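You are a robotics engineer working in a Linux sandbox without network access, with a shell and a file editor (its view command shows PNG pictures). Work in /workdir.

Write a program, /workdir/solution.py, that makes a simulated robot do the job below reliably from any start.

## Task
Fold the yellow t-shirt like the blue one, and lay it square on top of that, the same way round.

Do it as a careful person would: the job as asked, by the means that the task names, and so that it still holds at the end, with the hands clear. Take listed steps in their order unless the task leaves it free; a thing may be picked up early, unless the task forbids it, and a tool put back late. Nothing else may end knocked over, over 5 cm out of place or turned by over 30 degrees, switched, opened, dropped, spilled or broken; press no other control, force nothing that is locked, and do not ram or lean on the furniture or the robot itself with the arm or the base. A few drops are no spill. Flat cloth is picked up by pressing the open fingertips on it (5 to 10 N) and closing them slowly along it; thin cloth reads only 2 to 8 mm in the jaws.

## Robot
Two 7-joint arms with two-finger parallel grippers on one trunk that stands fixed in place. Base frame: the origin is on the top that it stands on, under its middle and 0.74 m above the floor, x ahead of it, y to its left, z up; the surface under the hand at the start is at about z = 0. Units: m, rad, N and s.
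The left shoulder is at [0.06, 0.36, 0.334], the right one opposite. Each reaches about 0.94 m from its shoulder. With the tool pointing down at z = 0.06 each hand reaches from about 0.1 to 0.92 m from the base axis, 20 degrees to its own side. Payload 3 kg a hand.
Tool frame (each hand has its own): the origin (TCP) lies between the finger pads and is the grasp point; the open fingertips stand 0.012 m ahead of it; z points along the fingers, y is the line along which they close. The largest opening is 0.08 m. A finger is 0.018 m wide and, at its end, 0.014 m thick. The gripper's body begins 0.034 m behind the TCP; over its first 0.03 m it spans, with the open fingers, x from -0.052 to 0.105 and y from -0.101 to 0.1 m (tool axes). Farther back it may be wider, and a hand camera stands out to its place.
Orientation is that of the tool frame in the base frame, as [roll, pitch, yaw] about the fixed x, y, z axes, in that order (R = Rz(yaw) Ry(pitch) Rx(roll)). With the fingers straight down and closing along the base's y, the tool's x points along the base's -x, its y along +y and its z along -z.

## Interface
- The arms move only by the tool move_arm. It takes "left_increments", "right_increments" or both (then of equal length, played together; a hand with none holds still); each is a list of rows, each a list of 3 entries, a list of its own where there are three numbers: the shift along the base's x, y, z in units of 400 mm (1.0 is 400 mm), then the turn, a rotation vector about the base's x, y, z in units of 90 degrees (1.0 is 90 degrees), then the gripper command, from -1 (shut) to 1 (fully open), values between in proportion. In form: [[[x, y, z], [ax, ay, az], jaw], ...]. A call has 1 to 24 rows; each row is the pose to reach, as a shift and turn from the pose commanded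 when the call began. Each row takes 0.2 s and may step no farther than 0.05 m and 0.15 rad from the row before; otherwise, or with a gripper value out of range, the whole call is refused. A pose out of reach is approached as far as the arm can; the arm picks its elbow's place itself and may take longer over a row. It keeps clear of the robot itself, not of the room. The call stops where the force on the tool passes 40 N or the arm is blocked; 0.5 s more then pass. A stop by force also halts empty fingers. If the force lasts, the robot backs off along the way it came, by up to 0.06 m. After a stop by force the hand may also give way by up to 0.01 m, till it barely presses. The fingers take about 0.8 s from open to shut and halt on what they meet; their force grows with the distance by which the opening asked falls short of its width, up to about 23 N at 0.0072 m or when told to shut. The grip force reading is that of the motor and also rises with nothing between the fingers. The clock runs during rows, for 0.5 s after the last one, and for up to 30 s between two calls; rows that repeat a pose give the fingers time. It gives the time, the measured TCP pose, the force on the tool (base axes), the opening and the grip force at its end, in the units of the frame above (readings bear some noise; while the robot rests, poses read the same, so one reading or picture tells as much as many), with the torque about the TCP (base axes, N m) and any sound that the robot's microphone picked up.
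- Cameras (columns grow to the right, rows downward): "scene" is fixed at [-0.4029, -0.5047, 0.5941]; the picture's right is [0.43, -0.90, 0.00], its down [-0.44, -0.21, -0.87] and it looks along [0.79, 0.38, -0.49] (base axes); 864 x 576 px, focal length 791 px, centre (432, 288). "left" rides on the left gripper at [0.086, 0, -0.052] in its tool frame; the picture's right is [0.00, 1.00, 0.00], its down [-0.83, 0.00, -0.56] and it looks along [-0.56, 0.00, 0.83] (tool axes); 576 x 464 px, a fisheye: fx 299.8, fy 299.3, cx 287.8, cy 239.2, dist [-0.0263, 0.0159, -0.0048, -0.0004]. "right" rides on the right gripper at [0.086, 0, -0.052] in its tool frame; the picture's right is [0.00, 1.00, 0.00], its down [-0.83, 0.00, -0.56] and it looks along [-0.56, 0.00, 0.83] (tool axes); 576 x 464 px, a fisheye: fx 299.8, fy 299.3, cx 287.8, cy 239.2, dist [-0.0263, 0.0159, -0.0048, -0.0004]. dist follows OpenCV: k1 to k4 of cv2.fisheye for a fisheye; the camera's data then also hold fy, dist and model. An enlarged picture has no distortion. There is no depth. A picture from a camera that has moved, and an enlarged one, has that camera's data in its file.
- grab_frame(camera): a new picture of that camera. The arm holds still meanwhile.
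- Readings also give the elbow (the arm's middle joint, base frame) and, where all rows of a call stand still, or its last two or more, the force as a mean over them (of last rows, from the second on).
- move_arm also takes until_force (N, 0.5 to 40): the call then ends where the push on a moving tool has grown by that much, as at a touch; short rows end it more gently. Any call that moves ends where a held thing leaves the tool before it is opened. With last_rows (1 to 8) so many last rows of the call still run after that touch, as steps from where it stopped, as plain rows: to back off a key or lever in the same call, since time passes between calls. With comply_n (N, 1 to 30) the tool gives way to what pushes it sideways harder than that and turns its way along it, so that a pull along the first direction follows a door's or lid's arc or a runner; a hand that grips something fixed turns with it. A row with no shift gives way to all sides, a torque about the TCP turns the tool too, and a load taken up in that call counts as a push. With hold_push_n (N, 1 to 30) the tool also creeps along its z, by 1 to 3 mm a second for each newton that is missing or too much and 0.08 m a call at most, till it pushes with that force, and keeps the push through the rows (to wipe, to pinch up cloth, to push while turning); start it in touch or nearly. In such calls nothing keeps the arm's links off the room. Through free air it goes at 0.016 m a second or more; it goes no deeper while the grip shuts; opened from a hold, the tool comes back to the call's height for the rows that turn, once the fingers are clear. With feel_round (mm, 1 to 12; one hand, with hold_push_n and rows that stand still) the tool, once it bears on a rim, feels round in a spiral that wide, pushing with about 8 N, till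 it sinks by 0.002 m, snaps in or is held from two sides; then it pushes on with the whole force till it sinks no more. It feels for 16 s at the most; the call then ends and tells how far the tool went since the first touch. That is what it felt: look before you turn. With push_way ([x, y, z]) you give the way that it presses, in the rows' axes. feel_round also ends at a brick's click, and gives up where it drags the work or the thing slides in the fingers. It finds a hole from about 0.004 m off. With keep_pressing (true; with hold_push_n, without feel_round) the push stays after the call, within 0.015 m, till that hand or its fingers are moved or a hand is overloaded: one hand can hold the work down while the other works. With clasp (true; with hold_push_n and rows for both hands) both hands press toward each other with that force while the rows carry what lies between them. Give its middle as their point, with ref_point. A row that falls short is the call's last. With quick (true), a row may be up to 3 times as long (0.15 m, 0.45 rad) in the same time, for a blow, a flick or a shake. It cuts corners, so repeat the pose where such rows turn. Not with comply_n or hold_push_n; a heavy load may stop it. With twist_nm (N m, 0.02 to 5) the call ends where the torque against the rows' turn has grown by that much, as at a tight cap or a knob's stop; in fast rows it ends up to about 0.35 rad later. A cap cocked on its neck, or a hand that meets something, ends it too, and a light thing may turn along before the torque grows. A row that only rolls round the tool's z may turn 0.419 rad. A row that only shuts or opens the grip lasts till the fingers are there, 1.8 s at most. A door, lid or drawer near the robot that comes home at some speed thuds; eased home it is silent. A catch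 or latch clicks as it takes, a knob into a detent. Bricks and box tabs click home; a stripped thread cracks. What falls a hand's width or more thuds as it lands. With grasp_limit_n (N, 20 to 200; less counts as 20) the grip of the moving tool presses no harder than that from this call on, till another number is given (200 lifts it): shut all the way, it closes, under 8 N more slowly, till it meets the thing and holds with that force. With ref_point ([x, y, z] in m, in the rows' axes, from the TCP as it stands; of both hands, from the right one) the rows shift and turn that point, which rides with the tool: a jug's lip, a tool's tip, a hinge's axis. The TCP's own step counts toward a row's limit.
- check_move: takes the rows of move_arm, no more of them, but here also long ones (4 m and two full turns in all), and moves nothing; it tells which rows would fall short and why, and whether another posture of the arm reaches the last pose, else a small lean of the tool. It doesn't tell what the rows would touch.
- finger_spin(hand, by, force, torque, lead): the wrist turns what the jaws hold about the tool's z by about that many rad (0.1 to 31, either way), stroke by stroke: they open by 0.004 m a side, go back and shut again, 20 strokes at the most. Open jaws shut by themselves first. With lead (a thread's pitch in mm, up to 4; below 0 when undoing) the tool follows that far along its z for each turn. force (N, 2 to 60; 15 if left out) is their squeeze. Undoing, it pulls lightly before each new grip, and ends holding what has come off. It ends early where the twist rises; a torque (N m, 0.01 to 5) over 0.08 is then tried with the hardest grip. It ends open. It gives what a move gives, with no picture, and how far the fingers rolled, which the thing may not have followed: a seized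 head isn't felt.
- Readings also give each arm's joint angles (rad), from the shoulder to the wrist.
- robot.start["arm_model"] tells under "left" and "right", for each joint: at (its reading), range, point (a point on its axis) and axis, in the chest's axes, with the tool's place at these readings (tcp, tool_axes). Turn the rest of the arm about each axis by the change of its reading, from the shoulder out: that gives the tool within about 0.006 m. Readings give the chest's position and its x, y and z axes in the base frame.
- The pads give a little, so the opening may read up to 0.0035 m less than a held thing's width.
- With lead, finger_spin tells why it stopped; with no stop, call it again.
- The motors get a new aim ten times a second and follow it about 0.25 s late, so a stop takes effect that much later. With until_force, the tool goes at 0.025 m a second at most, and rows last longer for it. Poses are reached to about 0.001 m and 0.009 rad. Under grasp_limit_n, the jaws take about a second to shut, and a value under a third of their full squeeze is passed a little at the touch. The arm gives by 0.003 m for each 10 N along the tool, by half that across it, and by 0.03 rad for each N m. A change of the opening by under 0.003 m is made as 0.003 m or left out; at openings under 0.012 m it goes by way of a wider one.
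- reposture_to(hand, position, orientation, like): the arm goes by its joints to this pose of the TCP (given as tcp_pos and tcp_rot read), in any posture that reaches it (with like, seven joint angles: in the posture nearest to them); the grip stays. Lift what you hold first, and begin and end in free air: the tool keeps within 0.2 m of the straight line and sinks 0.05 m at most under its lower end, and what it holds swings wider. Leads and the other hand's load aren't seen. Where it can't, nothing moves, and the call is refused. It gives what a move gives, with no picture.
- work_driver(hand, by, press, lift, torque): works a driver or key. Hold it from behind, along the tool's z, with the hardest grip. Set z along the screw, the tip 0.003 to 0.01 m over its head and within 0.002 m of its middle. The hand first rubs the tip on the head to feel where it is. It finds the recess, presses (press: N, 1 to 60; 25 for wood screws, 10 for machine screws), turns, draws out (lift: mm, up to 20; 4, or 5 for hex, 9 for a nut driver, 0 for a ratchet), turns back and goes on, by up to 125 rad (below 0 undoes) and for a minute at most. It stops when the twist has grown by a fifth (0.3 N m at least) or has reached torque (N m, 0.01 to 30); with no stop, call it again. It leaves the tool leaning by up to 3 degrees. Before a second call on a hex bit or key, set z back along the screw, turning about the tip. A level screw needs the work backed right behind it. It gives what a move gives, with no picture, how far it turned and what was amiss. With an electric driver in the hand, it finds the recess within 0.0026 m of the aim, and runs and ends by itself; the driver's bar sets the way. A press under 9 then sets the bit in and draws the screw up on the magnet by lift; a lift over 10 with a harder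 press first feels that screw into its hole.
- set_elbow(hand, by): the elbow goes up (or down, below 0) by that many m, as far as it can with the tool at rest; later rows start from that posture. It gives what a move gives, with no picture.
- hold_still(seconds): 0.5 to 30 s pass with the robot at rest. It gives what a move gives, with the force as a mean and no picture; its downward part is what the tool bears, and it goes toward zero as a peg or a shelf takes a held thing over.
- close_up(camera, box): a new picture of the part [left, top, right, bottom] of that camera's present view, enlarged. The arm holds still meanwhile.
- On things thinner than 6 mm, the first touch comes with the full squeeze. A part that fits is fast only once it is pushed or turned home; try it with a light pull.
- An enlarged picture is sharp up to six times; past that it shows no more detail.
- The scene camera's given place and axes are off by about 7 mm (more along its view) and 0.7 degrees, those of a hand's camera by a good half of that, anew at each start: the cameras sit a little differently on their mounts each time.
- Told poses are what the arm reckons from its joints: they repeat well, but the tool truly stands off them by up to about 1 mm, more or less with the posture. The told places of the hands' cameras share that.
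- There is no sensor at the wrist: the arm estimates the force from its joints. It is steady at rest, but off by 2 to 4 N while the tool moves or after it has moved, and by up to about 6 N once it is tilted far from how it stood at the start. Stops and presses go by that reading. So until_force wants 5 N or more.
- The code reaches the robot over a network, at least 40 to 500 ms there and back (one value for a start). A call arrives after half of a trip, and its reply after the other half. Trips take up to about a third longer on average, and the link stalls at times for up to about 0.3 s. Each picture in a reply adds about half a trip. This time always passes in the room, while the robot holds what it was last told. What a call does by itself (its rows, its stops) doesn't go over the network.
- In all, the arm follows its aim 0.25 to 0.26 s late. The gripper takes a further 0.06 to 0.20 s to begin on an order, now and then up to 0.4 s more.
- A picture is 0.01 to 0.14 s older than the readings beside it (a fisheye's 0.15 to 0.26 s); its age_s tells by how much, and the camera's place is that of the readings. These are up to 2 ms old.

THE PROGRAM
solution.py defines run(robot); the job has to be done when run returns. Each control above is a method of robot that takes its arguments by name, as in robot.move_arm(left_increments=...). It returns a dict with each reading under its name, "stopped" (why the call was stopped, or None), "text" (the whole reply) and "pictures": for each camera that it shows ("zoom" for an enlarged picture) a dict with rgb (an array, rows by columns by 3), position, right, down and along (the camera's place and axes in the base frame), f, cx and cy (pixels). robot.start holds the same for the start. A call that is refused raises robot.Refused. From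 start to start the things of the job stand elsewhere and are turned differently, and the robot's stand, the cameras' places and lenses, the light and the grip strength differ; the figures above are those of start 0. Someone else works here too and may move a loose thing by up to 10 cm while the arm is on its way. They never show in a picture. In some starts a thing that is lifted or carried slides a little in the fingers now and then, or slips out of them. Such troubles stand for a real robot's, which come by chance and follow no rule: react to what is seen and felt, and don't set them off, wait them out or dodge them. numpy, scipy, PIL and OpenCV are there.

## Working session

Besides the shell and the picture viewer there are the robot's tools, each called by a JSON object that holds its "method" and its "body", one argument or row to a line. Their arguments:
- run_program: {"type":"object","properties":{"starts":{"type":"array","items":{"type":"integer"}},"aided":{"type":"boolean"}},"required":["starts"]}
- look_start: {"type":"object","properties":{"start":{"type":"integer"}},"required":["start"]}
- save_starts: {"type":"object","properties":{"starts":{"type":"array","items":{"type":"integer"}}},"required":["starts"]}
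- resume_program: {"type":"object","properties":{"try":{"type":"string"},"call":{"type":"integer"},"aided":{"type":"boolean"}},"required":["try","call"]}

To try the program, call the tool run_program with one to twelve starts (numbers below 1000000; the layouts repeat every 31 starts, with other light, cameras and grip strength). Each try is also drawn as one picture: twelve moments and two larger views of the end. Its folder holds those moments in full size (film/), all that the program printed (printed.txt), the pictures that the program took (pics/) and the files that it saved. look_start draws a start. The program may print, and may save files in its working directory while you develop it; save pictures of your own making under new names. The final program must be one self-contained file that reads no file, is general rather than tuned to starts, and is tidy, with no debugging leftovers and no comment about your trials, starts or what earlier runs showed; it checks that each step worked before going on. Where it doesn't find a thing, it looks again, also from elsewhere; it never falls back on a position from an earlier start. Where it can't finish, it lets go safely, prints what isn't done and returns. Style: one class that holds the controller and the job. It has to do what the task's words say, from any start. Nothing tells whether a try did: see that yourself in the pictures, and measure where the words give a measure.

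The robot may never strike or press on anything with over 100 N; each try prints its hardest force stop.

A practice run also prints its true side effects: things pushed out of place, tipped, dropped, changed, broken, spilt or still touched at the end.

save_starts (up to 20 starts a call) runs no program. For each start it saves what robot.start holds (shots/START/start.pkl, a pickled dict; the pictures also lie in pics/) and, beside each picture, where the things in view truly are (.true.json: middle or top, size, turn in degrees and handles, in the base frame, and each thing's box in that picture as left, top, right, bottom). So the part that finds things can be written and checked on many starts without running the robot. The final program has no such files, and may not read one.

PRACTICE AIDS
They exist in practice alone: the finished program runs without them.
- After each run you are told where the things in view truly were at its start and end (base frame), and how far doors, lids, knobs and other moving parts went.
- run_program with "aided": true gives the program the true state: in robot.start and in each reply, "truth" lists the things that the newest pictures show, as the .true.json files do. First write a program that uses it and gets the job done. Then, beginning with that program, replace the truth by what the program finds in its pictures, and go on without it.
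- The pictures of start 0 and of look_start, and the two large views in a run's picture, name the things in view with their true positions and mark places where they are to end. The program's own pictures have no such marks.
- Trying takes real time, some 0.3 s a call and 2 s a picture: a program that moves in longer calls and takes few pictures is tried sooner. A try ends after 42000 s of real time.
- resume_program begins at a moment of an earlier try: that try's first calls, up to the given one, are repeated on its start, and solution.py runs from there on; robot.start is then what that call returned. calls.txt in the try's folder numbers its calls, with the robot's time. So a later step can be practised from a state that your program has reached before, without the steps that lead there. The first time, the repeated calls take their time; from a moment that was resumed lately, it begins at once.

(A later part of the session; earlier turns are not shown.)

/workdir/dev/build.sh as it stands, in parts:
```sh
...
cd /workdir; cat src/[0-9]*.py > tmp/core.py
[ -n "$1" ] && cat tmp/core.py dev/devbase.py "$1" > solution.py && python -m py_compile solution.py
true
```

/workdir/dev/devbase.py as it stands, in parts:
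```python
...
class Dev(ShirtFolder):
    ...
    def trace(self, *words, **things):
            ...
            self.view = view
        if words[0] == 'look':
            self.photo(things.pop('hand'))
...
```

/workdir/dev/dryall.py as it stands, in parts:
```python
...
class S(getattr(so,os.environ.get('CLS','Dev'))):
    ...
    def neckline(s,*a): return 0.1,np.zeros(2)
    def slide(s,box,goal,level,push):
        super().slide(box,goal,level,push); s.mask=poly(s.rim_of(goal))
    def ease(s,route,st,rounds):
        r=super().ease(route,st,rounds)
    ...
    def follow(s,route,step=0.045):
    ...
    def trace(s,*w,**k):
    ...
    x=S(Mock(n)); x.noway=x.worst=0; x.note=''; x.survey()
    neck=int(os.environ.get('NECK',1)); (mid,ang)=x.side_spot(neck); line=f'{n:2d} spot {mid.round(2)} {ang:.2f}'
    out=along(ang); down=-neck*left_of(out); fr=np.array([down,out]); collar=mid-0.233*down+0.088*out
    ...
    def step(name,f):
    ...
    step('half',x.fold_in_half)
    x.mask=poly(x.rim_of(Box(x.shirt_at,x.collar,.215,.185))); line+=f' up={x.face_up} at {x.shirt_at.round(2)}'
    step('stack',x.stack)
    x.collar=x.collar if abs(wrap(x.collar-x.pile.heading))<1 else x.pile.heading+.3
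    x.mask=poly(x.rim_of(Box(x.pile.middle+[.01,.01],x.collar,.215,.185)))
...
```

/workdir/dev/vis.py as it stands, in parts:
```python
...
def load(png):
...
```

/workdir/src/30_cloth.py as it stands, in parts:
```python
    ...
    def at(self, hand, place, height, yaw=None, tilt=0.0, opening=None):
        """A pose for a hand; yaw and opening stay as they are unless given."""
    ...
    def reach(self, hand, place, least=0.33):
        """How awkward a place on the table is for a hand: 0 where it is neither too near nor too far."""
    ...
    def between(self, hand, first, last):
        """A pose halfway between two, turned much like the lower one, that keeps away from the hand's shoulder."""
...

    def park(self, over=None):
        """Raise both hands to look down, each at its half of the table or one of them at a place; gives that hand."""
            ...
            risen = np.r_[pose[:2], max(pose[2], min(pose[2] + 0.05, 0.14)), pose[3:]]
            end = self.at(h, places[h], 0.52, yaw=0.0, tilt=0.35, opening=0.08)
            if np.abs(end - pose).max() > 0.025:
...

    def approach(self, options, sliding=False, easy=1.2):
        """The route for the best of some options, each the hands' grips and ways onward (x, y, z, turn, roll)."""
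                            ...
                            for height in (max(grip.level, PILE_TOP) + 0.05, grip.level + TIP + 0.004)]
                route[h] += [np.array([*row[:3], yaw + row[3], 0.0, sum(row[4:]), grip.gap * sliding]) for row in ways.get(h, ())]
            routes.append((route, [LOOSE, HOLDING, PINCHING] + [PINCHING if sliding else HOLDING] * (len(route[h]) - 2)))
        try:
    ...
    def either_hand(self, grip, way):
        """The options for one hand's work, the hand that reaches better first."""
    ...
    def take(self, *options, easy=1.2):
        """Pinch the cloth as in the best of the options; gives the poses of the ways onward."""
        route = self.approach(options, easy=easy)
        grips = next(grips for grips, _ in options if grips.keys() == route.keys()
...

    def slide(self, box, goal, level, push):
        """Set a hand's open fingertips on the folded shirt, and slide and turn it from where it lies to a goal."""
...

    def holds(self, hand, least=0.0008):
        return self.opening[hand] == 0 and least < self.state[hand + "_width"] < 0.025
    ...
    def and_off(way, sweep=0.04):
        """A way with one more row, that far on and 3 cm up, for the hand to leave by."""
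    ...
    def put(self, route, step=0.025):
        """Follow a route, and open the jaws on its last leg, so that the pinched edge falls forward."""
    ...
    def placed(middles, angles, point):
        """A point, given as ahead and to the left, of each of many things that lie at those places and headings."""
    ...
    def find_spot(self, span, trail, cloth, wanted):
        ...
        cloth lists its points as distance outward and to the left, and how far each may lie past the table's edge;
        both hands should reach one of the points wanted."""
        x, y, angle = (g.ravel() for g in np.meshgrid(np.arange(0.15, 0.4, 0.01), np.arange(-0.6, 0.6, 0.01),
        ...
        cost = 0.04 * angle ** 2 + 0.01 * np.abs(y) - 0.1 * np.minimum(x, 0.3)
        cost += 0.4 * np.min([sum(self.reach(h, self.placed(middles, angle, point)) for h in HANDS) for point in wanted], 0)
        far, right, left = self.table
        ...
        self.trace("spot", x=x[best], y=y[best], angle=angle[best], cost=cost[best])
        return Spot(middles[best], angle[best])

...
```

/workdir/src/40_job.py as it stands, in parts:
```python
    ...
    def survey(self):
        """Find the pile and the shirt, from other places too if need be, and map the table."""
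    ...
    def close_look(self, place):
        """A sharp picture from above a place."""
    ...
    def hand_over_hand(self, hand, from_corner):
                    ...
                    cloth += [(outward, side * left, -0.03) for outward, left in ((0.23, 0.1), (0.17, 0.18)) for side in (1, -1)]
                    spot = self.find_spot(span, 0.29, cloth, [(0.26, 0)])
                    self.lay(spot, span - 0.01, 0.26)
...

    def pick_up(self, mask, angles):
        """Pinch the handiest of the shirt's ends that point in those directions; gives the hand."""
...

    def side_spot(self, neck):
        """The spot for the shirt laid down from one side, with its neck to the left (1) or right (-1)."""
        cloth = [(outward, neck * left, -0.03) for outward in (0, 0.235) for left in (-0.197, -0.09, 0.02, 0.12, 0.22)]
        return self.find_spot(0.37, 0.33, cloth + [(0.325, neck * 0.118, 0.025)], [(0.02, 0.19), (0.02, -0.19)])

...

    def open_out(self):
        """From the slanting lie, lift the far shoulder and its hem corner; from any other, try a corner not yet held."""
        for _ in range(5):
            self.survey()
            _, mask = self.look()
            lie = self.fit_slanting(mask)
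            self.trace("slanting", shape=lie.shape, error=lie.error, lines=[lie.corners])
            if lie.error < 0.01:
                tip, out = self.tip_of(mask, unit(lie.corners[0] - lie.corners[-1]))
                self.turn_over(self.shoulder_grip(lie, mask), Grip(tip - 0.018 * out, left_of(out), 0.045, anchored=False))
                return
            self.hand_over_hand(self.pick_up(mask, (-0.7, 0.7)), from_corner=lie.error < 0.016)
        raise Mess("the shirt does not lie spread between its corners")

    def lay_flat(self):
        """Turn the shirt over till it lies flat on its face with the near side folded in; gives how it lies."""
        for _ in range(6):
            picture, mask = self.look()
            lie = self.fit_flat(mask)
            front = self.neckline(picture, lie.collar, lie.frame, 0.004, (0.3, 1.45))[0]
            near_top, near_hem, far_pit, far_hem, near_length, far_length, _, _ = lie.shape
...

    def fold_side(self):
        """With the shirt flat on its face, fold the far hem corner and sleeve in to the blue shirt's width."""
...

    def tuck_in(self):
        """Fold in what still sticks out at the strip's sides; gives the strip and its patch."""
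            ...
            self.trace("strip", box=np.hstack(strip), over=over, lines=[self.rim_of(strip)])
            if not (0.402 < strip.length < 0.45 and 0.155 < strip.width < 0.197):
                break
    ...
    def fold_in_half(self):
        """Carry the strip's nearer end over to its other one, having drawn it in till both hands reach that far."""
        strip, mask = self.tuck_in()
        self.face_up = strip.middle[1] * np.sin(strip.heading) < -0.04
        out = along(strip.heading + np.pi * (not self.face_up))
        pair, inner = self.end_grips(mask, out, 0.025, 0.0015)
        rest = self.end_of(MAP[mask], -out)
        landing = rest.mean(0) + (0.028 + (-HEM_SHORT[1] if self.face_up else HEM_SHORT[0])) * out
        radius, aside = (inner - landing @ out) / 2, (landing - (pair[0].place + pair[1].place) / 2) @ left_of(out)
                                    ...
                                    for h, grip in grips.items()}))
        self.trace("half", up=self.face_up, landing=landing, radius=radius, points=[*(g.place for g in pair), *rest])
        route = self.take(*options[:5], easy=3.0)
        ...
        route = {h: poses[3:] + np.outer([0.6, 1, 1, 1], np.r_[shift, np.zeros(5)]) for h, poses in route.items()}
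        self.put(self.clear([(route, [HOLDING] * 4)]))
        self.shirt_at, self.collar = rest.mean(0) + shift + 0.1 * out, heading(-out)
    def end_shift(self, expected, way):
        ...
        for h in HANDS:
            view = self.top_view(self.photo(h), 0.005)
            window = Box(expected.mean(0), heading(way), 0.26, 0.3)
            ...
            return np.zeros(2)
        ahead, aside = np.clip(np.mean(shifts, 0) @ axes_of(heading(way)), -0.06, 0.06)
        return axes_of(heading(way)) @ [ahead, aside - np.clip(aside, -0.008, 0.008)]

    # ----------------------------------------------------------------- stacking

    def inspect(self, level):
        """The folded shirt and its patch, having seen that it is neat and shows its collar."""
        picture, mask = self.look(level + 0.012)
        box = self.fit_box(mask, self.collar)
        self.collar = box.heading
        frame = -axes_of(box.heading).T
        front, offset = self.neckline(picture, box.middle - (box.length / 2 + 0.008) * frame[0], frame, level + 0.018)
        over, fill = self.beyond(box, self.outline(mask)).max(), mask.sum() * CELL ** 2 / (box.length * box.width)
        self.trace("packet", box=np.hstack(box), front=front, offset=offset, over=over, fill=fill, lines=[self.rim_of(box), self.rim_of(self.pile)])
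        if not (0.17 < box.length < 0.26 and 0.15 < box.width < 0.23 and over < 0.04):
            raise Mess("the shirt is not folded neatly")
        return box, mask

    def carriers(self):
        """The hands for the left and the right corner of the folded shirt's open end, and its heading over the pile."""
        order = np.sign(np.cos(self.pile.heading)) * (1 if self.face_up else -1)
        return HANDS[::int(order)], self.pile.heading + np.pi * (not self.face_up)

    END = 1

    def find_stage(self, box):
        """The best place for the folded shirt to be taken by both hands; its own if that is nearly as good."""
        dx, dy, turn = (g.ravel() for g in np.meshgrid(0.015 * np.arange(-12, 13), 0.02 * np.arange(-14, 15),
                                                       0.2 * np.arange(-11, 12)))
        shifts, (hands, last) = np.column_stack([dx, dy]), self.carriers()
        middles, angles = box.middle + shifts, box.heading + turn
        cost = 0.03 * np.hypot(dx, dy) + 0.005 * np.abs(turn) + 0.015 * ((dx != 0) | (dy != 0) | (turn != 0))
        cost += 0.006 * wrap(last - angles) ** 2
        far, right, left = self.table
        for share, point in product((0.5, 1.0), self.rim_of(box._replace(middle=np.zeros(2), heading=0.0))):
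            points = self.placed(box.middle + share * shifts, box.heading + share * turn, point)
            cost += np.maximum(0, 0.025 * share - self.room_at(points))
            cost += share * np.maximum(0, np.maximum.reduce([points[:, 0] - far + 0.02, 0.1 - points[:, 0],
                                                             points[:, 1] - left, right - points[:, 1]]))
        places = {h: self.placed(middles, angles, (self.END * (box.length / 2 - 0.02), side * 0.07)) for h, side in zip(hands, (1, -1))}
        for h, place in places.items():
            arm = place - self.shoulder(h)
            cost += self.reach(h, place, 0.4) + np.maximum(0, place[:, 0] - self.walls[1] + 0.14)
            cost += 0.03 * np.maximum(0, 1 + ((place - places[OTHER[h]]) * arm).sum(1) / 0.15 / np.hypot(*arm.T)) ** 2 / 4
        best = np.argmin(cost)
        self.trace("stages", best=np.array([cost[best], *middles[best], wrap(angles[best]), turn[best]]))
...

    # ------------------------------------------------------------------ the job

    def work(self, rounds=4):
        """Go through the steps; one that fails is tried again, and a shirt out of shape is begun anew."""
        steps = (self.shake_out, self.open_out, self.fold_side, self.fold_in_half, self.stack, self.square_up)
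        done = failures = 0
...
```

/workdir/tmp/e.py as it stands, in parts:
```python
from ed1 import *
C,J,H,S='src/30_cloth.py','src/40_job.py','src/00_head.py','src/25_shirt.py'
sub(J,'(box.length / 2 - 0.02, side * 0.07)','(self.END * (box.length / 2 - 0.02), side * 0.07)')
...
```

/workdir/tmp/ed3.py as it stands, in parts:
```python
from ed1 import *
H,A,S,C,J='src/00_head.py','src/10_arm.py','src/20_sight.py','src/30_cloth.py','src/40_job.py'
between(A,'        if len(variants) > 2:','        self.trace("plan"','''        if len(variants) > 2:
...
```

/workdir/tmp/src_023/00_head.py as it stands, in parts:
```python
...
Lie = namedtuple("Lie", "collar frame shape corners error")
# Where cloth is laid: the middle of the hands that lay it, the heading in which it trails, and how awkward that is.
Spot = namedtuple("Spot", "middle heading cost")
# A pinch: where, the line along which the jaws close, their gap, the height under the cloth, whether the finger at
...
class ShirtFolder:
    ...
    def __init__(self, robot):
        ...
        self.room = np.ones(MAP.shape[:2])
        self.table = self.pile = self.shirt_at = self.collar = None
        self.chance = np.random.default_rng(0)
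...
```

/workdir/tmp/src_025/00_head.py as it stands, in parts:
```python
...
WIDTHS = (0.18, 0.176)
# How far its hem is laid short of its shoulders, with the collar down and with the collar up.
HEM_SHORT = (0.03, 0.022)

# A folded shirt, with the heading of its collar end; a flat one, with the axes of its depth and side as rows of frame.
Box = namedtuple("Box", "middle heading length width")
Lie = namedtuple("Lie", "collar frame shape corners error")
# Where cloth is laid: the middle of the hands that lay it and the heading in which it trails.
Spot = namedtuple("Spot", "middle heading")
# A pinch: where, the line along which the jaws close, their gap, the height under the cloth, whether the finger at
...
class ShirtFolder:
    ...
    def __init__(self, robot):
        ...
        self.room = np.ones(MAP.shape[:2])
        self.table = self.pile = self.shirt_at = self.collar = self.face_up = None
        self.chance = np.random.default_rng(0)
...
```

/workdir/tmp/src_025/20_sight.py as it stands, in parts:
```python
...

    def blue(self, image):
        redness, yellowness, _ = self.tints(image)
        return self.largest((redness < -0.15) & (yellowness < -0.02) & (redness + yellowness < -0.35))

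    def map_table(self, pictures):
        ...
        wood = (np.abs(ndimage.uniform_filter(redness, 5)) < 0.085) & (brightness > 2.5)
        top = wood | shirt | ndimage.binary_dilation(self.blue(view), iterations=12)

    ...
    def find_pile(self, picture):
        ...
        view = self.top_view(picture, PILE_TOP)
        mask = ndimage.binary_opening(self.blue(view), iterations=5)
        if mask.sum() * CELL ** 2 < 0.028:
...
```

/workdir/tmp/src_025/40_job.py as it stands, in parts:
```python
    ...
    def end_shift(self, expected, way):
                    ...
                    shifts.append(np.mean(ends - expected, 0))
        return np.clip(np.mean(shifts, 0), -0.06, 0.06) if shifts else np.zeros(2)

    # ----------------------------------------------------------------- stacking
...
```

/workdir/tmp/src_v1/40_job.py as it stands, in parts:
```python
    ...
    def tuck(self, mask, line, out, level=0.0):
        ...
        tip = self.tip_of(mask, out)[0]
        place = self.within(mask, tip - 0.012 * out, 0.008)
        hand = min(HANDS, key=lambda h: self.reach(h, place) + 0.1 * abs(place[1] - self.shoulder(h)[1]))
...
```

```bash
cd /workdir; cat > tmp/pilefit.py <<'E'
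import glob,json,re,numpy as np
for d in sorted(glob.glob('runs/02[45]_start*')):
    n=int(d.split('start')[1]); L=open(d+'/log.txt').read()
    m=re.findall(r'folding.*?pile=\[([^\]]*)\]',L)
    if not m: continue
    p=np.array(m[0].split(),float)
    T={}
    for f in glob.glob(f'shots/{n}/pics/*.true.json'):
        j=json.load(open(f)); j=j if isinstance(j,list) else j.get('things',j)
        for t in j:
            if 'folded' in t['name']: T[t['name']]=t
    for k,t in T.items():
        c=np.array(t['centre']); a=np.array([np.cos(p[2]),np.sin(p[2])]); e=c[:2]-p[:2]
        print(n,k,'ahead %.3f left %.3f'%(e@a,e@[-a[1],a[0]]),'fit',p[2:],{q:v for q,v in t.items() if q not in('name','box','centre')})
E
python tmp/pilefit.py
```

```text
12 folded blue t-shirt ahead 0.002 left 0.001 fit [0.545 0.204 0.169] {'size': [0.189, 0.229, 0.021], 'yaw': -59.0, 'tilt': 0, 'foot_top_z': [0.021, 0.042]}
12 folded white t-shirt ahead 0.010 left 0.002 fit [0.545 0.204 0.169] {'size': [0.189, 0.229, 0.021], 'yaw': -62.0, 'tilt': 0, 'foot_top_z': [-0.002, 0.022]}
13 folded blue t-shirt ahead -0.001 left -0.001 fit [-0.126  0.204  0.168] {'size': [0.189, 0.229, 0.021], 'yaw': -98.0, 'tilt': 0, 'foot_top_z': [0.021, 0.042]}
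13 folded white t-shirt ahead 0.009 left -0.003 fit [-0.126  0.204  0.168] {'size': [0.189, 0.229, 0.021], 'yaw': -101.0, 'tilt': 0, 'foot_top_z': [-0.002, 0.022]}
3 folded blue t-shirt ahead 0.005 left 0.001 fit [3.088 0.206 0.17 ] {'size': [0.189, 0.229, 0.021], 'yaw': 86.0, 'tilt': 0, 'foot_top_z': [0.021, 0.042]}
3 folded white t-shirt ahead 0.014 left 0.001 fit [3.088 0.206 0.17 ] {'size': [0.189, 0.229, 0.021], 'yaw': 83.0, 'tilt': 0, 'foot_top_z': [-0.002, 0.022]}
11 folded blue t-shirt ahead 0.011 left 0.002 fit [-0.543  0.202  0.168] {'size': [0.189, 0.229, 0.021], 'yaw': -122.0, 'tilt': 0, 'foot_top_z': [0.021, 0.042]}
11 folded white t-shirt ahead 0.016 left 0.008 fit [-0.543  0.202  0.168] {'size': [0.189, 0.229, 0.021], 'yaw': -124.0, 'tilt': 0, 'foot_top_z': [-0.002, 0.022]}
5 folded blue t-shirt ahead -0.002 left 0.004 fit [3.    0.204 0.169] {'size': [0.189, 0.229, 0.021], 'yaw': 82.0, 'tilt': 0, 'foot_top_z': [0.021, 0.042]}
5 folded white t-shirt ahead 0.009 left 0.001 fit [3.    0.204 0.169] {'size': [0.189, 0.229, 0.021], 'yaw': 79.0, 'tilt': 0, 'foot_top_z': [-0.002, 0.022]}
```

```bash
cd /workdir; cp -r src tmp/src_027; cat tmp/ed1.py; cat dev/dryearly.py | head -70
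```

```text
import re
def sub(path, old, new):
    s = open(path).read()
    assert s.count(old) == 1, (path, old[:60], s.count(old))
    open(path, 'w').write(s.replace(old, new))
def between(path, start, end, new):
    s = open(path).read()
    i = s.index(start); j = s.index(end, i + 1) if end else len(s)
    open(path, 'w').write(s[:i] + new + s[j:])
"""kinematic dry run of the early stages with synthetic masks"""
import sys, os, time; sys.path[:0]=['/workdir/dev','/workdir']
import numpy as np, cv2
import solution as so; from mock import Mock
from solution import *
def poly(c):
    m=np.zeros(MAP.shape[:2],np.uint8); cv2.fillPoly(m,[np.round(((np.array(c)-MAP[0,0])/CELL)[:,::-1]).astype(np.int32)],1); return m>0
class S(Dev):
    mask=None
    def shot(s,*a,**k): pass
    def look(s,height=0):
        if s.mask is None:
            s.park(); pictures={h:s.photo(h) for h in HANDS}
            m=s.yellow(np.where(MAP[..., 1:] > 0, *(s.top_view(pictures[h], 0.01) for h in HANDS)))
        else: m=s.mask
        s.park(MAP[m].mean(0)); s.shirt_at=MAP[m].mean(0); s.view=None; return None,m
    def hang_length(s,hand):
        s.nh=getattr(s,'nh',0)+1; s.fake=poly(s.free_spot()+np.array([[-.03,-.05*SIDE[hand]],[.03,0],[.05,.2*SIDE[hand]],[-.05,.2*SIDE[hand]]]))
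        return [.33,.45,.47][min(s.nh-1,2)]
    def yellow(s,im):
        f=getattr(s,'fake',None); s.fake=None
        return f if f is not None else super().yellow(im)
    def stretch(s,limit):
        try: super().stretch(limit)
        except Trouble: pass
        return s.span
    def plan(s,*a,**k):
        s.cost,r=super().plan(*a,**k); return s.cost,r
    def clear(s,options,*a,**k):
        s.seen=[]
        try: r=super().clear(options,*a,**k)
        except NoWay: s.noway+=1; raise
        c,w=min(q for q in s.seen if q[1]<.02); s.worst=max(s.worst,w); s.top=max(getattr(s,'top',0),c); return r
    def trace(s,*w,**k):
        if w[0]=='plan': s.seen.append((k['cost'],k['worst']))
        k.pop('view',None); super().trace(*w,**k)
    def lay(s,spot,span,depth):
        s.spot=spot; super().lay(spot,span,depth)
for n in map(int,sys.argv[1:]):
    d=f'/workdir/tmp/dry_start{n}'; os.makedirs(d,exist_ok=True); os.chdir(d)
    if os.path.exists('log.txt'): os.remove('log.txt')
    x=S(Mock(n)); x.view=None; line=f'{n:2d}'
    def step(name,f):
        global line
        x.noway=x.worst=x.top=0; t=time.time()
        try: f(); ok=''
        except Trouble as e: ok=' FAIL '+str(e)
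        line+=f" | {name} cost {x.top:.1f} worst {x.worst*1e3:.0f} noway {x.noway} {time.time()-t:.0f}s{ok}"
        x.opening={h:.04 for h in HANDS}; x.read(x.robot.reply())
        return not ok
    x.span=.48
    if step('shake',x.shake_out):
      mid,ang=x.spot
      for side in (1,-1):
        c=np.array([(LENGTH,ARMPIT[1]), *x.far_sleeve(ARMPIT[1],0,1), SHOULDER_SEAM*[1,-1], (.12,-.21)])
        fr=axes_of(ang-side*(np.pi/2+.85)).T*[[1],[side]]
        c=c@fr; c+=mid-(c[0]+c[-1])/2
        x.mask=poly(c)&(MAP[...,0]<x.table[0]+.015); x.span=.37; x.shirt_at=mid
        calls=[]
        def hoh(hand,from_corner): calls.append(1); raise Trouble('(flip)')
        x.hand_over_hand=hoh
        x.survey=lambda: x.park()
        x.fit_slanting=lambda m,f=S.fit_slanting: f(x,m)._replace(error=0.005)
        step(f'open{side}',x.open_out)
    print(line,flush=True)
```

```bash
cd /workdir; cat > tmp/ed28.py <<'E'
from ed1 import *
H,A,S,C,J='src/00_head.py','src/10_arm.py','src/20_sight.py','src/30_cloth.py','src/40_job.py'
between(H,'# How far its hem is laid short','\n# A folded shirt, with','')
sub(H,'''# Where cloth is laid: the middle of the hands that lay it and the heading in which it trails.
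Spot = namedtuple("Spot", "middle heading")''','''# Where cloth is laid: the middle of the hands that lay it, the heading in which it trails, and how awkward that is.
Spot = namedtuple("Spot", "middle heading cost")''')
sub(H,'self.collar = self.face_up = None','self.collar = None')
sub(S,'''    def blue(self, image):
        redness, yellowness, _ = self.tints(image)
        return self.largest((redness < -0.15) & (yellowness < -0.02) & (redness + yellowness < -0.35))
''','''    def blue(self, image):
        redness, yellowness, _ = self.tints(image)
        return (redness < -0.15) & (yellowness < -0.02) & (redness + yellowness < -0.35)
''')
sub(S,'ndimage.binary_dilation(self.blue(view), iterations=12)','ndimage.binary_dilation(self.largest(self.blue(view)), iterations=12)')
sub(S,'ndimage.binary_opening(self.blue(view), iterations=5)','ndimage.binary_opening(self.largest(self.blue(view)), iterations=5)')
sub(C,'both hands should reach one of the points wanted.','both hands should reach the point wanted.')
sub(C,'cost += 0.4 * np.min([sum(self.reach(h, self.placed(middles, angle, point)) for h in HANDS) for point in wanted], 0)','cost += 0.4 * sum(self.reach(h, self.placed(middles, angle, wanted)) for h in HANDS)')
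sub(C,'return Spot(middles[best], angle[best])','return Spot(middles[best], angle[best], cost[best])')
sub(C,'def park(self, over=None):','def park(self, over=None, height=0.52):')
sub(C,'''            end = self.at(h, places[h], 0.52, yaw=0.0, tilt=0.35, opening=0.08)''','''            level = height if h == near else 0.52
            end = self.at(h, places[h], level, yaw=0.0, tilt=0.87 - level, opening=0.08)''')
sub(J,'cloth, [(0.26, 0)])','cloth, (0.26, 0))')
sub(J,'[(0.02, 0.19), (0.02, -0.19)])','(0.06, -neck * 0.19))')
between(J,'    def pick_up(self','    def side_spot','''    def pick_up(self, mask, choices):
        """Pinch an end of the shirt by the handiest of some choices of hand and the end's heading; gives the hand."""
        free = mask & (self.beyond(self.pile, MAP) > 0.04)

        def grip_at(angle):
            if free.sum() < 400:
                return Grip(self.within(mask, self.pile.middle, 0.02), along(angle), 0.05, PILE_TOP + 0.01, False)
            tip, out = self.tip_of(free, along(angle))
            return Grip(self.within(mask, tip - 0.018 * out, 0.005), left_of(out), 0.05, 0.002, False)

        def cost(option):
            hand, grip = option
            return (self.reach(hand, grip.place, 0.42) + max(0, 0.06 - self.room_at(grip.place)[0])
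                    + max(0, grip.place[0] - self.table[0] + 0.04) + 0.01 * self.chance.random())

        options = sorted(((hand, grip_at(angle)) for hand, angle in choices), key=cost)
        hand, = self.take(*(({hand: grip}, {}) for hand, grip in options[:6]))
        return hand

    def shake_out(self):
        """Pick the shirt up by any end and get it by two opposite corners."""
        self.survey()
        _, mask = self.look(0.012)
        self.hand_over_hand(self.pick_up(mask, product(HANDS, np.arange(0, 6.2, 0.5))), from_corner=False)

''')
between(J,'    def open_out(self','    def lay_flat','''    def open_out(self):
        """From the slanting lie, lift the far shoulder and its hem corner; from any other, try a corner not yet held.

        A shirt whose hem would end out of one hand's reach is taken crosswise, which changes its ends."""
        for _ in range(6):
            self.survey()
            _, mask = self.look()
            lie = self.fit_slanting(mask)
            neck = -np.sign(lie.frame[0, 1])
            crosswise = self.side_spot(neck).cost > self.side_spot(-neck).cost + 0.02
            self.trace("slanting", shape=lie.shape, error=lie.error, neck=neck, crosswise=crosswise, lines=[lie.corners])
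            if lie.error < 0.01 and not crosswise:
                tip, out = self.tip_of(mask, unit(lie.corners[0] - lie.corners[-1]))
                self.turn_over(self.shoulder_grip(lie, mask), Grip(tip - 0.018 * out, left_of(out), 0.045, anchored=False))
                return
            choices = [(h, SIDE[h] * (-0.7 if crosswise else 0.7)) for h in HANDS]
            self.hand_over_hand(self.pick_up(mask, choices), from_corner=lie.error < 0.016)
        raise Mess("the shirt does not lie spread between its corners")

''')
between(J,'    def fold_side(self','    def tuck_in','''    def draw_in(self, mask, cuff, out):
        """Draw a sleeve that hangs over the table's edge onto the table; gives the shirt's patch and the cuff's tip."""
        over = cuff[0] - self.table[0]
        if over < -0.005 or MAP[mask][:, 0].max() < self.table[0] - 0.012:
            return mask, self.corner_near(mask, cuff - 0.02 * out, out)
        grip = Grip(self.within(mask, cuff, 0.02), out, 0.032)
        way = self.and_off([(*(grip.place - (0.016 + share * (over + 0.025)) * out), 0.02, 0) for share in (0.1, 0.5, 1.0)], 0.0)
        self.put(self.take(*self.either_hand(grip, way)))
        _, mask = self.look()
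        return mask, self.corner_near(mask, cuff - (over + 0.025) * out, out)

    def fold_side(self):
        """With the shirt flat on its face, fold the far hem corner and sleeve in to the blue shirt's width."""
        lie, mask = self.lay_flat()
        down = unit(lie.corners[0] - lie.corners[-1])
        out = left_of(down) * np.sign(lie.frame[1] @ left_of(down))
        top = lie.collar + [0.03, np.clip(WIDTHS[0] - lie.shape[0], 0.086, 0.1)] @ lie.frame
        crease = unit(lie.corners[0] + WIDTHS[1] * out - top)
        out = unit(out - (out @ crease) * crease)
        cuff = lie.collar + self.far_sleeve(lie.shape[2], 0.0, 1.0)[2] @ lie.frame
        mask, tip = self.draw_in(mask, cuff, out)
        corner = self.corner_near(mask, lie.corners[1], out + down)
        pair = [Grip(self.within(mask, tip - 0.02 * out, 0.012), out, 0.032),
                Grip(self.within(mask, corner - 0.009 * out - 0.014 * down, 0.006), out, 0.032)]
        grips, way = dict(zip(HANDS, sorted(pair, key=lambda grip: -grip.place[1]))), {}
        for h, grip in grips.items():
            held = grip.place - grip.gap / 2 * out
            flat, height = (held + cuff - tip - 0.01 * down, 0.028) if grip is pair[0] else (held, 0.022)
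            radius = (flat - top) @ out
            way[h] = self.and_off([(*(held + (1 - c) / 2 * (flat - (2 * radius + 0.006) * out - held)),
                                    height + s * max(radius, 0.02), 0)
                                   for c, s in ((0.55, 0.55), (0.0, 0.9), (-0.65, 0.55), (-1.0, 0.0))])
        self.trace("fold", cuff=cuff, tip=tip, points=[*(g.place for g in pair), cuff], lines=[[top, top + 0.4 * crease]])
        self.put(self.take((grips, way)))
        self.collar = heading(-down)

''')
sub(J,'''            if not (0.402 < strip.length < 0.45 and 0.155 < strip.width < 0.197):''','''            past = np.max((strip.middle - rim) @ along(strip.heading)) - strip.length / 2
            self.trace("past", past=past)
            if not (0.402 < strip.length < 0.45 and 0.155 < strip.width < 0.192 and past < 0.018):''')
sub(J,'''        """Carry the strip's nearer end over to its other one, having drawn it in till both hands reach that far."""''','''        """Carry the strip's hem over to its collar, having drawn it in till both hands reach that far."""''')
sub(J,'''        self.face_up = strip.middle[1] * np.sin(strip.heading) < -0.04
        out = along(strip.heading + np.pi * (not self.face_up))
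''','''        out = -along(strip.heading)
''')
sub(J,'(0.028 + (-HEM_SHORT[1] if self.face_up else HEM_SHORT[0])) * out','0.012 * out')
sub(J,'up=self.face_up, ','')
sub(J,'view = self.top_view(self.photo(h), 0.005)','view = self.top_view(self.photo(h), 0.01)')
sub(J,'''        ahead, aside = np.clip(np.mean(shifts, 0) @ axes_of(heading(way)), -0.06, 0.06)
        return axes_of(heading(way)) @ [ahead, aside - np.clip(aside, -0.008, 0.008)]
''','''        return np.clip(np.mean(shifts, 0), -0.06, 0.06)
''')
between(J,'    def inspect(self','    # ------------------------------------------------------------------ the job','''    def inspect(self, level):
        """The folded shirt's picture, patch and rectangle, having seen that it is neat and of the right size."""
        picture, mask = self.look(level + 0.014)
        box = self.fit_box(mask, self.collar)
        self.collar = box.heading
        over, fill = self.beyond(box, self.outline(mask)).max(), mask.sum() * CELL ** 2 / (box.length * box.width)
        self.trace("packet", box=np.hstack(box), over=over, fill=fill, lines=[self.rim_of(box), self.rim_of(self.pile)])
        if not (0.195 < box.length < 0.245 and 0.163 < box.width < 0.205 and over < 0.017 and fill > 0.96):
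            raise Mess("the shirt is not folded neatly")
        return picture, mask, box

    def carrying(self, start, end, grip, turn, hang):
        """A hand's way that lifts the folded shirt by its fold and trails it onto the pile, collar first.

        The fold's middle goes from start to end, and the hands turn with it while the shirt hangs."""
        stations = [(*(end + ahead * hang * along(self.pile.heading)), PILE_TOP + 0.034 + up * hang, turn, roll)
                    for ahead, up, roll in ((1.2, 1.15, 0), (1.17, 0.96, 0), (0.79, 0.82, 0), (0.38, 0.5, -0.16),
                                            (0.11, 0.14, -0.4), (0, 0, -0.4))]
        x, y, z = stations[0][:3]
        way = np.array([(*start, 0.1, 0, 0), (*start, z, 0, 0),
                        (max(0.36, (start[0] + x) / 2), (start[1] + y) / 2, z + 0.01, 0.6 * turn, 0), *stations])
        way[:, :2] += (grip.place - start) @ left_of(grip.out) * along(heading(grip.out) + np.pi / 2 + way[:, 3]).T
        return self.and_off(way, 0.05)

    def stack(self):
        """Lift the folded shirt by its fold, with both hands, and lay it on the pile with its collar up."""
        self.survey()
        self.pile = self.find_pile(self.close_look(self.pile.middle)) or self.pile
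        _, mask, box = self.inspect(0.0)
        out, ahead = -along(box.heading), along(self.pile.heading)
        pair, inner = self.end_grips(mask, out, 0.028, 0.003)
        start = box.middle + (inner - box.middle @ out) * out
        hang = inner - np.percentile(MAP[mask] @ out, 0.1)
        end = self.pile.middle - (hang / 2 - 0.001) * ahead
        turn = wrap(self.pile.heading - heading(out))
        grips = dict(zip(HANDS, pair[::int(np.sign(ahead[0]))]))
        back = -unit(end - self.shoulder(HANDS[int(end[1] > 0)]))
        ways = [{h: self.carrying(start, end + short * back, grip, turn, hang) for h, grip in grips.items()}
                for short in (0.0, 0.012)]
        self.trace("carry", hang=hang, turn=turn, gaps=np.array([g.gap for g in pair]), points=[g.place for g in pair])
        route = self.take(*((grips, way) for way in ways), easy=3.6)
        self.trace("folding", off=np.mean([route[h][-2, :2] - ways[0][h][-2, :2] for h in HANDS], 0), pile=np.hstack(self.pile), end=np.array([route[h][-2, 3:6] for h in HANDS]).ravel())
        self.follow({h: poses[:4] for h, poses in route.items()}, 0.028)
        self.trace("film")
        if not all(self.holds(h) for h in HANDS):
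            raise Mess("the folded shirt slipped from the fingers")
        self.follow({h: poses[4:7] for h, poses in route.items()}, 0.02)
        self.put({h: poses[7:] for h, poses in route.items()}, 0.02)
        self.shirt_at, self.collar = self.pile.middle, self.pile.heading

    def blue_shows(self, side):
        """Along what share of the pile's left (1) or right (-1) side the blue shirt is seen under the yellow one."""
        axes = axes_of(self.pile.heading)
        picture = self.photo(self.park(self.pile.middle + axes @ [0, side * 0.33], 0.3))
        ahead, height = np.meshgrid(np.arange(-0.085, 0.085, 0.001), np.arange(0.07, -0.01, -0.001))
        face = self.pile.middle + np.dstack([ahead, np.full_like(ahead, side * self.pile.width / 2)]) @ axes.T
        image = self.sample(picture, np.dstack([face, height]))
        self.trace("side", image=image, bands=np.percentile(self.blue(image).sum(0), [0, 10, 50, 90]))
        return np.mean(self.blue(image).sum(0) > 3)

    def check(self):
        """See that the shirt lies neat and square on the pile, with its collar showing and nothing hanging down."""
        picture, mask, box = self.inspect(PILE_TOP)
        frame = -axes_of(box.heading).T
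        front, offset = self.neckline(picture, box.middle - box.length / 2 * frame[0], frame, PILE_TOP + 0.02)
        blue = MAP[ndimage.binary_opening(self.blue(self.top_view(picture, PILE_TOP)), iterations=1)]
        bare = self.beyond(box, blue).max(initial=0)
        shift = (box.middle - self.pile.middle) @ axes_of(self.pile.heading) - [0.005, 0]
        turn = wrap(box.heading - self.pile.heading)
        sides = min(self.blue_shows(side) for side in (1, -1))
        self.trace("check", front=front, offset=offset, bare=bare, shift=shift, turn=turn, sides=sides)
        if front < 0.45 or abs(offset[1]) > 0.018:
            raise Mess("the collar does not show in the middle")
        if np.abs(shift).max() + 0.08 * abs(turn) > 0.02 or bare > 0.022 or sides < 0.85:
            raise Mess("the shirt does not lie square on the pile")

''')
sub(J,'self.stack, self.square_up)','self.stack, self.check)')
between(C,'    def slide(self','    def holds','')
sub(C,'def approach(self, options, sliding=False, easy=1.2):','def approach(self, options, easy):')
sub(C,'grip.gap * sliding])','0.0])')
sub(C,'[PINCHING if sliding else HOLDING]','[HOLDING]')
sub(C,'self.approach(options, easy=easy)','self.approach(options, easy)')
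sub('dev/devbase.py',"        if words[0] == 'look':","""        if 'image' in things:
            self.nshot += 1
            cv2.imwrite(f'v{self.nshot:02d}_side.png', things.pop('image')[..., ::-1])
        if words[0] == 'look':""")
E
PYTHONPATH=tmp python tmp/ed28.py && dev/build.sh dev/e12.py
python - <<'E'
import sys; sys.path.insert(0,'/workdir/tmp')
from ed1 import *
D='/workdir/dev/dryall.py'
between(D,'    def slide(s','    def ease','    def blue_shows(s,side):\n        s.park(s.pile.middle + axes_of(s.pile.heading) @ [0, side * 0.33], 0.3); return 1\n')
sub(D,"(mid,ang)=x.side_spot(neck); line=f'{n:2d} spot {mid.round(2)} {ang:.2f}'","""(mid,ang,c)=x.side_spot(neck); c-=x.side_spot(-neck).cost; line=f'{n:2d} neck {neck} dc {c:.3f} spot {mid.round(2)} {ang:.2f}'
    if c>0.02: continue""")
sub(D,"f' up={x.face_up} at","f' at")
between(D,"    x.collar=x.collar if","    print(line","    step('sides',lambda: [x.blue_shows(k) for k in (1,-1)]+[x.park()])\n")
E
cd /workdir; (time NECK=-1 timeout 560 dev/dryall.sh dryall) 2>&1 | cut -c1-420
```

```text
 0 neck -1 dc -0.004 spot [ 0.26 -0.05] -0.00 | half 0.1 8.0 0.0 cost 8.0 worst 5 tilt 0.62 noway 0 6s at [ 0.35 -0.16] | stack 0.2 0.0 0.0 0.0 cost 0.2 worst 1 tilt 0.54 noway 2 44s FAIL no clear way for the arms
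 1 neck -1 dc -0.052 spot [ 0.23 -0.35] -0.05 | half 0.1 6.1 0.1 cost 6.1 worst 3 tilt 0.65 noway 0 2s at [ 0.33 -0.14] | stack 0.1 0.0 0.0 16.4 off 0.000 end [-1.3, -0.5, -0.4, 4.4, -0.1, -0.3] c [16.4, 22.0] cost 16.4 worst 8 tilt 0.78 noway 0 16s
 2 neck -1 dc -0.016 spot [ 0.22 -0.36] -0.05 | half 0.1 6.5 0.0 cost 6.5 worst 2 tilt 0.68 noway 0 2s at [ 0.32 -0.14] | stack 0.1 0.0 0.0 13.5 off 0.000 end [1.1, 0.5, 0.3, 0.9, -0.2, 0.4] c [13.5] cost 13.5 worst 5 tilt 0.69 noway 0 5s
 3 neck -1 dc -0.052 spot [ 0.22 -0.36] -0.05 | half 0.1 6.3 0.0 cost 6.3 worst 3 tilt 0.65 noway 0 2s at [ 0.32 -0.14] | stack 0.1 0.0 0.0 21.2 off 0.000 end [-1.6, -0.4, -0.5, 1.5, -0.2, 0.4] c [21.2, 27.5] cost 21.2 worst 16 tilt 0.70 noway 0 21s
 4 neck -1 dc -0.037 spot [ 0.22 -0.36] -0.05 | half 0.1 6.5 0.0 cost 6.5 worst 2 tilt 0.68 noway 0 2s at [ 0.32 -0.14] | stack 0.1 0.0 0.0 11.0 off 0.000 end [-1.1, 0.1, -0.5, 1.9, -0.6, 0.4] c [11.0] cost 11.0 worst 5 tilt 0.60 noway 0 11s
 5 neck -1 dc -0.045 spot [ 0.22 -0.36] -0.05 | half 0.1 6.8 0.0 cost 6.8 worst 2 tilt 0.71 noway 0 2s at [ 0.32 -0.14] | stack 0.1 0.0 0.0 9.6 off 0.012 end [1.4, 0.3, 0.5, 1.3, -0.5, 0.4] c [19.3, 9.6] cost 9.6 worst 3 tilt 0.66 noway 0 13s
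 7 neck -1 dc -0.047 spot [ 0.21 -0.37] -0.05 | half 0.1 6.7 0.0 cost 6.7 worst 2 tilt 0.67 noway 0 2s at [ 0.31 -0.14] | stack 0.1 0.0 0.0 12.5 off 0.000 end [-1.4, -0.2, -0.5, 1.6, -0.2, 0.3] c [12.5] cost 12.5 worst 11 tilt 0.66 noway 0 9s
 8 neck -1 dc -0.051 spot [ 0.22 -0.36] -0.05 | half 0.1 2.4 0.0 cost 2.4 worst 1 tilt 0.46 noway 0 3s at [ 0.32 -0.14] | stack 0.1 0.0 0.0 14.7 off 0.000 end [-1.3, -0.2, -0.6, 4.8, 0.4, -0.2] c [14.7, 31.6] cost 14.7 worst 8 tilt 0.85 noway 0 22s
 9 neck -1 dc -0.036 spot [ 0.21 -0.37] -0.05 | half 0.1 6.4 0.0 cost 6.4 worst 2 tilt 0.67 noway 0 2s at [ 0.31 -0.14] | stack 0.1 0.0 0.0 13.2 off 0.000 end [-1.3, -0.4, -0.2, 4.4, -0.2, -0.4] c [13.2] cost 13.2 worst 4 tilt 0.76 noway 0 6s
10 neck -1 dc -0.002 spot [ 0.27 -0.06] -0.00 | half 0.1 6.8 0.0 cost 6.8 worst 3 tilt 0.61 noway 0 2s at [ 0.36 -0.14] | stack 0.5 0.0 0.0 0.0 cost 0.5 worst 3 tilt 0.60 noway 2 46s FAIL no clear way for the arms
11 neck -1 dc -0.002 spot [ 0.26 -0.05] -0.00 | half 0.1 9.2 0.0 cost 9.2 worst 7 tilt 0.77 noway 0 4s at [ 0.35 -0.14] | stack 0.1 0.0 0.0 14.0 off 0.000 end [-5.3, 0.3, -0.3, 1.1, -0.7, 0.4] c [14.0] cost 14.0 worst 6 tilt 0.74 noway 0 5s
12 neck -1 dc -0.002 spot [ 0.27 -0.06] -0.00 | half 0.3 8.4 0.1 cost 8.4 worst 6 tilt 0.64 noway 0 3s at [ 0.36 -0.14] | stack 0.1 0.0 0.0 14.1 off 0.012 end [-4.5, 0.6, 0.4, 2.1, -0.3, -0.4] c [14.7, 14.1] cost 14.1 worst 8 tilt 0.75 noway 0 12s | sides 7.4 0.1 0.0 cost 7.4 worst 13 tilt 0.00 noway 0 4s
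15 neck -1 dc -0.037 spot [ 0.22 -0.36] -0.05 | half 0.1 6.2 0.0 cost 6.2 worst 3 tilt 0.66 noway 0 2s at [ 0.32 -0.14] | stack 0.1 0.0 0.0 8.7 off 0.000 end [1.3, 0.5, 0.4, 1.2, -0.2, 0.5] c [8.7] cost 8.7 worst 3 tilt 0.65 noway 0 4s
16 neck -1 dc -0.023 spot [ 0.22 -0.36] -0.05 | half 0.1 6.2 0.1 cost 6.2 worst 2 tilt 0.68 noway 0 2s at [ 0.32 -0.14] | stack 0.1 0.0 15.6 off 0.012 end [-1.5, -0.4, -0.4, 4.3, 0.1, -0.3] c [16.0, 15.6] cost 15.6 worst 5 tilt 0.77 noway 0 17s
17 neck -1 dc -0.024 spot [ 0.22 -0.36] -0.05 | half 0.1 6.4 0.0 cost 6.4 worst 2 tilt 0.68 noway 0 2s at [ 0.32 -0.14] | stack 0.1 0.0 0.0 12.0 off 0.000 end [1.9, 0.4, 0.4, 1.8, -0.3, 0.3] c [12.0] cost 12.0 worst 6 tilt 0.80 noway 0 5s
18 neck -1 dc -0.041 spot [ 0.22 -0.36] -0.05 | half 0.1 5.8 0.0 cost 5.8 worst 2 tilt 0.66 noway 0 2s at [ 0.32 -0.14] | stack 0.1 0.0 0.0 11.3 off 0.012 end [1.8, 0.5, 0.3, 1.6, -0.4, 0.5] c [24.5, 11.3] cost 11.3 worst 3 tilt 0.83 noway 0 16s
20 neck -1 dc 0.000 spot [ 0.27 -0.06] -0.00 | half 0.1 9.1 0.1 cost 9.1 worst 8 tilt 0.68 noway 0 3s at [ 0.36 -0.14] | stack 0.1 0.0 0.0 0.0 cost 0.1 worst 0 tilt 0.33 noway 2 42s FAIL no clear way for the arms
21 neck -1 dc -0.044 spot [ 0.22 -0.36] -0.05 | half 0.1 5.9 0.1 cost 5.9 worst 2 tilt 0.65 noway 0 2s at [ 0.32 -0.14] | stack 0.1 0.0 0.0 19.9 off 0.000 end [-1.5, -0.1, -0.5, 4.6, 0.4, -0.1] c [19.9, 33.3] cost 19.9 worst 13 tilt 0.67 noway 0 21s FAIL a hand fell short of its way
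22 neck -1 dc -0.044 spot [ 0.21 -0.37] -0.05 | half 0.1 6.1 0.0 cost 6.1 worst 3 tilt 0.64 noway 0 2s at [ 0.31 -0.14] | stack 0.1 0.0 0.0 24.4 off 0.000 end [1.8, 1.0, 0.6, 4.5, 0.4, -0.2] c [24.4, 30.9] cost 24.4 worst 7 tilt 0.95 noway 0 16s
23 neck -1 dc -0.041 spot [ 0.22 -0.36] -0.05 | half 0.1 5.9 0.0 cost 5.9 worst 4 tilt 0.62 noway 0 2s at [ 0.32 -0.14] | stack 0.1 0.0 0.0 23.3 off 0.000 end [1.4, 1.0, 0.3, 4.0, 0.0, -0.3] c [23.3, 23.6] cost 23.3 worst 6 tilt 1.05 noway 0 11s
24 neck -1 dc -0.044 spot [ 0.22 -0.36] -0.05 | half 0.1 7.7 0.1 cost 7.7 worst 7 tilt 0.71 noway 0 2s at [ 0.32 -0.14] | stack 0.2 0.0 0.0 0.0 45.5 off 0.012 end [-0.9, -0.3, -0.5, 4.4, -0.4, -0.5] c [39.1, 45.5] cost 45.5 worst 19 tilt 0.75 noway 1 43s
25 neck -1 dc -0.051 spot [ 0.18 -0.39] -0.05 | half 0.1 6.6 0.1 cost 6.6 worst 2 tilt 0.67 noway 0 2s at [ 0.28 -0.14] | stack 0.1 0.0 0.0 13.7 off 0.000 end [-2.0, -0.4, -0.2, 4.0, 0.3, -0.2] c [13.7] cost 13.7 worst 3 tilt 0.66 noway 0 6s
26 neck -1 dc 0.010 spot [0.27 0.02] -0.00 | half 0.1 12.0 0.0 cost 12.0 worst 8 tilt 0.84 noway 0 27s at [ 0.36 -0.1 ] | stack 0.1 0.0 9.8 off 0.012 end [-1.6, -0.4, 0.0, 2.0, -0.8, 0.1] c [14.9, 9.8] cost 9.8 worst 5 tilt 0.75 noway 0 8s
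27 neck -1 dc -0.050 spot [ 0.22 -0.36] -0.05 | half 0.1 3.0 0.0 cost 3.0 worst 1 tilt 0.53 noway 0 2s at [ 0.32 -0.14] | stack 0.1 0.0 0.0 24.4 off 0.012 end [1.8, 1.0, 0.5, 4.4, 0.2, -0.2] c [71.6, 24.4] cost 24.4 worst 5 tilt 1.02 noway 0 16s
28 neck -1 dc -0.002 spot [ 0.27 -0.06] -0.00 | half 0.2 7.0 0.1 cost 7.0 worst 4 tilt 0.74 noway 0 2s at [ 0.36 -0.14] | stack 0.2 0.0 0.0 11.7 off 0.012 end [-2.1, -0.5, -0.3, 1.4, -0.6, -0.1] c [15.1, 11.7] cost 11.7 worst 5 tilt 0.64 noway 0 16s
29 neck -1 dc -0.052 spot [ 0.22 -0.36] -0.05 | half 0.1 6.4 0.0 cost 6.4 worst 3 tilt 0.64 noway 0 2s at [ 0.32 -0.16] | stack 0.1 0.0 0.0 13.9 off 0.012 end [-1.9, -0.5, -0.2, 4.0, 0.1, -0.4] c [23.0, 13.9] cost 13.9 worst 10 tilt 0.60 noway 0 15s
30 neck -1 dc -0.029 spot [ 0.22 -0.36] -0.05 | half 0.1 6.5 0.0 cost 6.5 worst 2 tilt 0.68 noway 0 2s at [ 0.32 -0.14] | stack 0.1 0.0 0.0 9.8 off 0.000 end [1.8, 0.4, 0.4, 1.8, -0.4, 0.4] c [9.8] cost 9.8 worst 4 tilt 0.70 noway 0 5s

real	5m18.999s
user	10m10.995s
sys	0m15.121s
```

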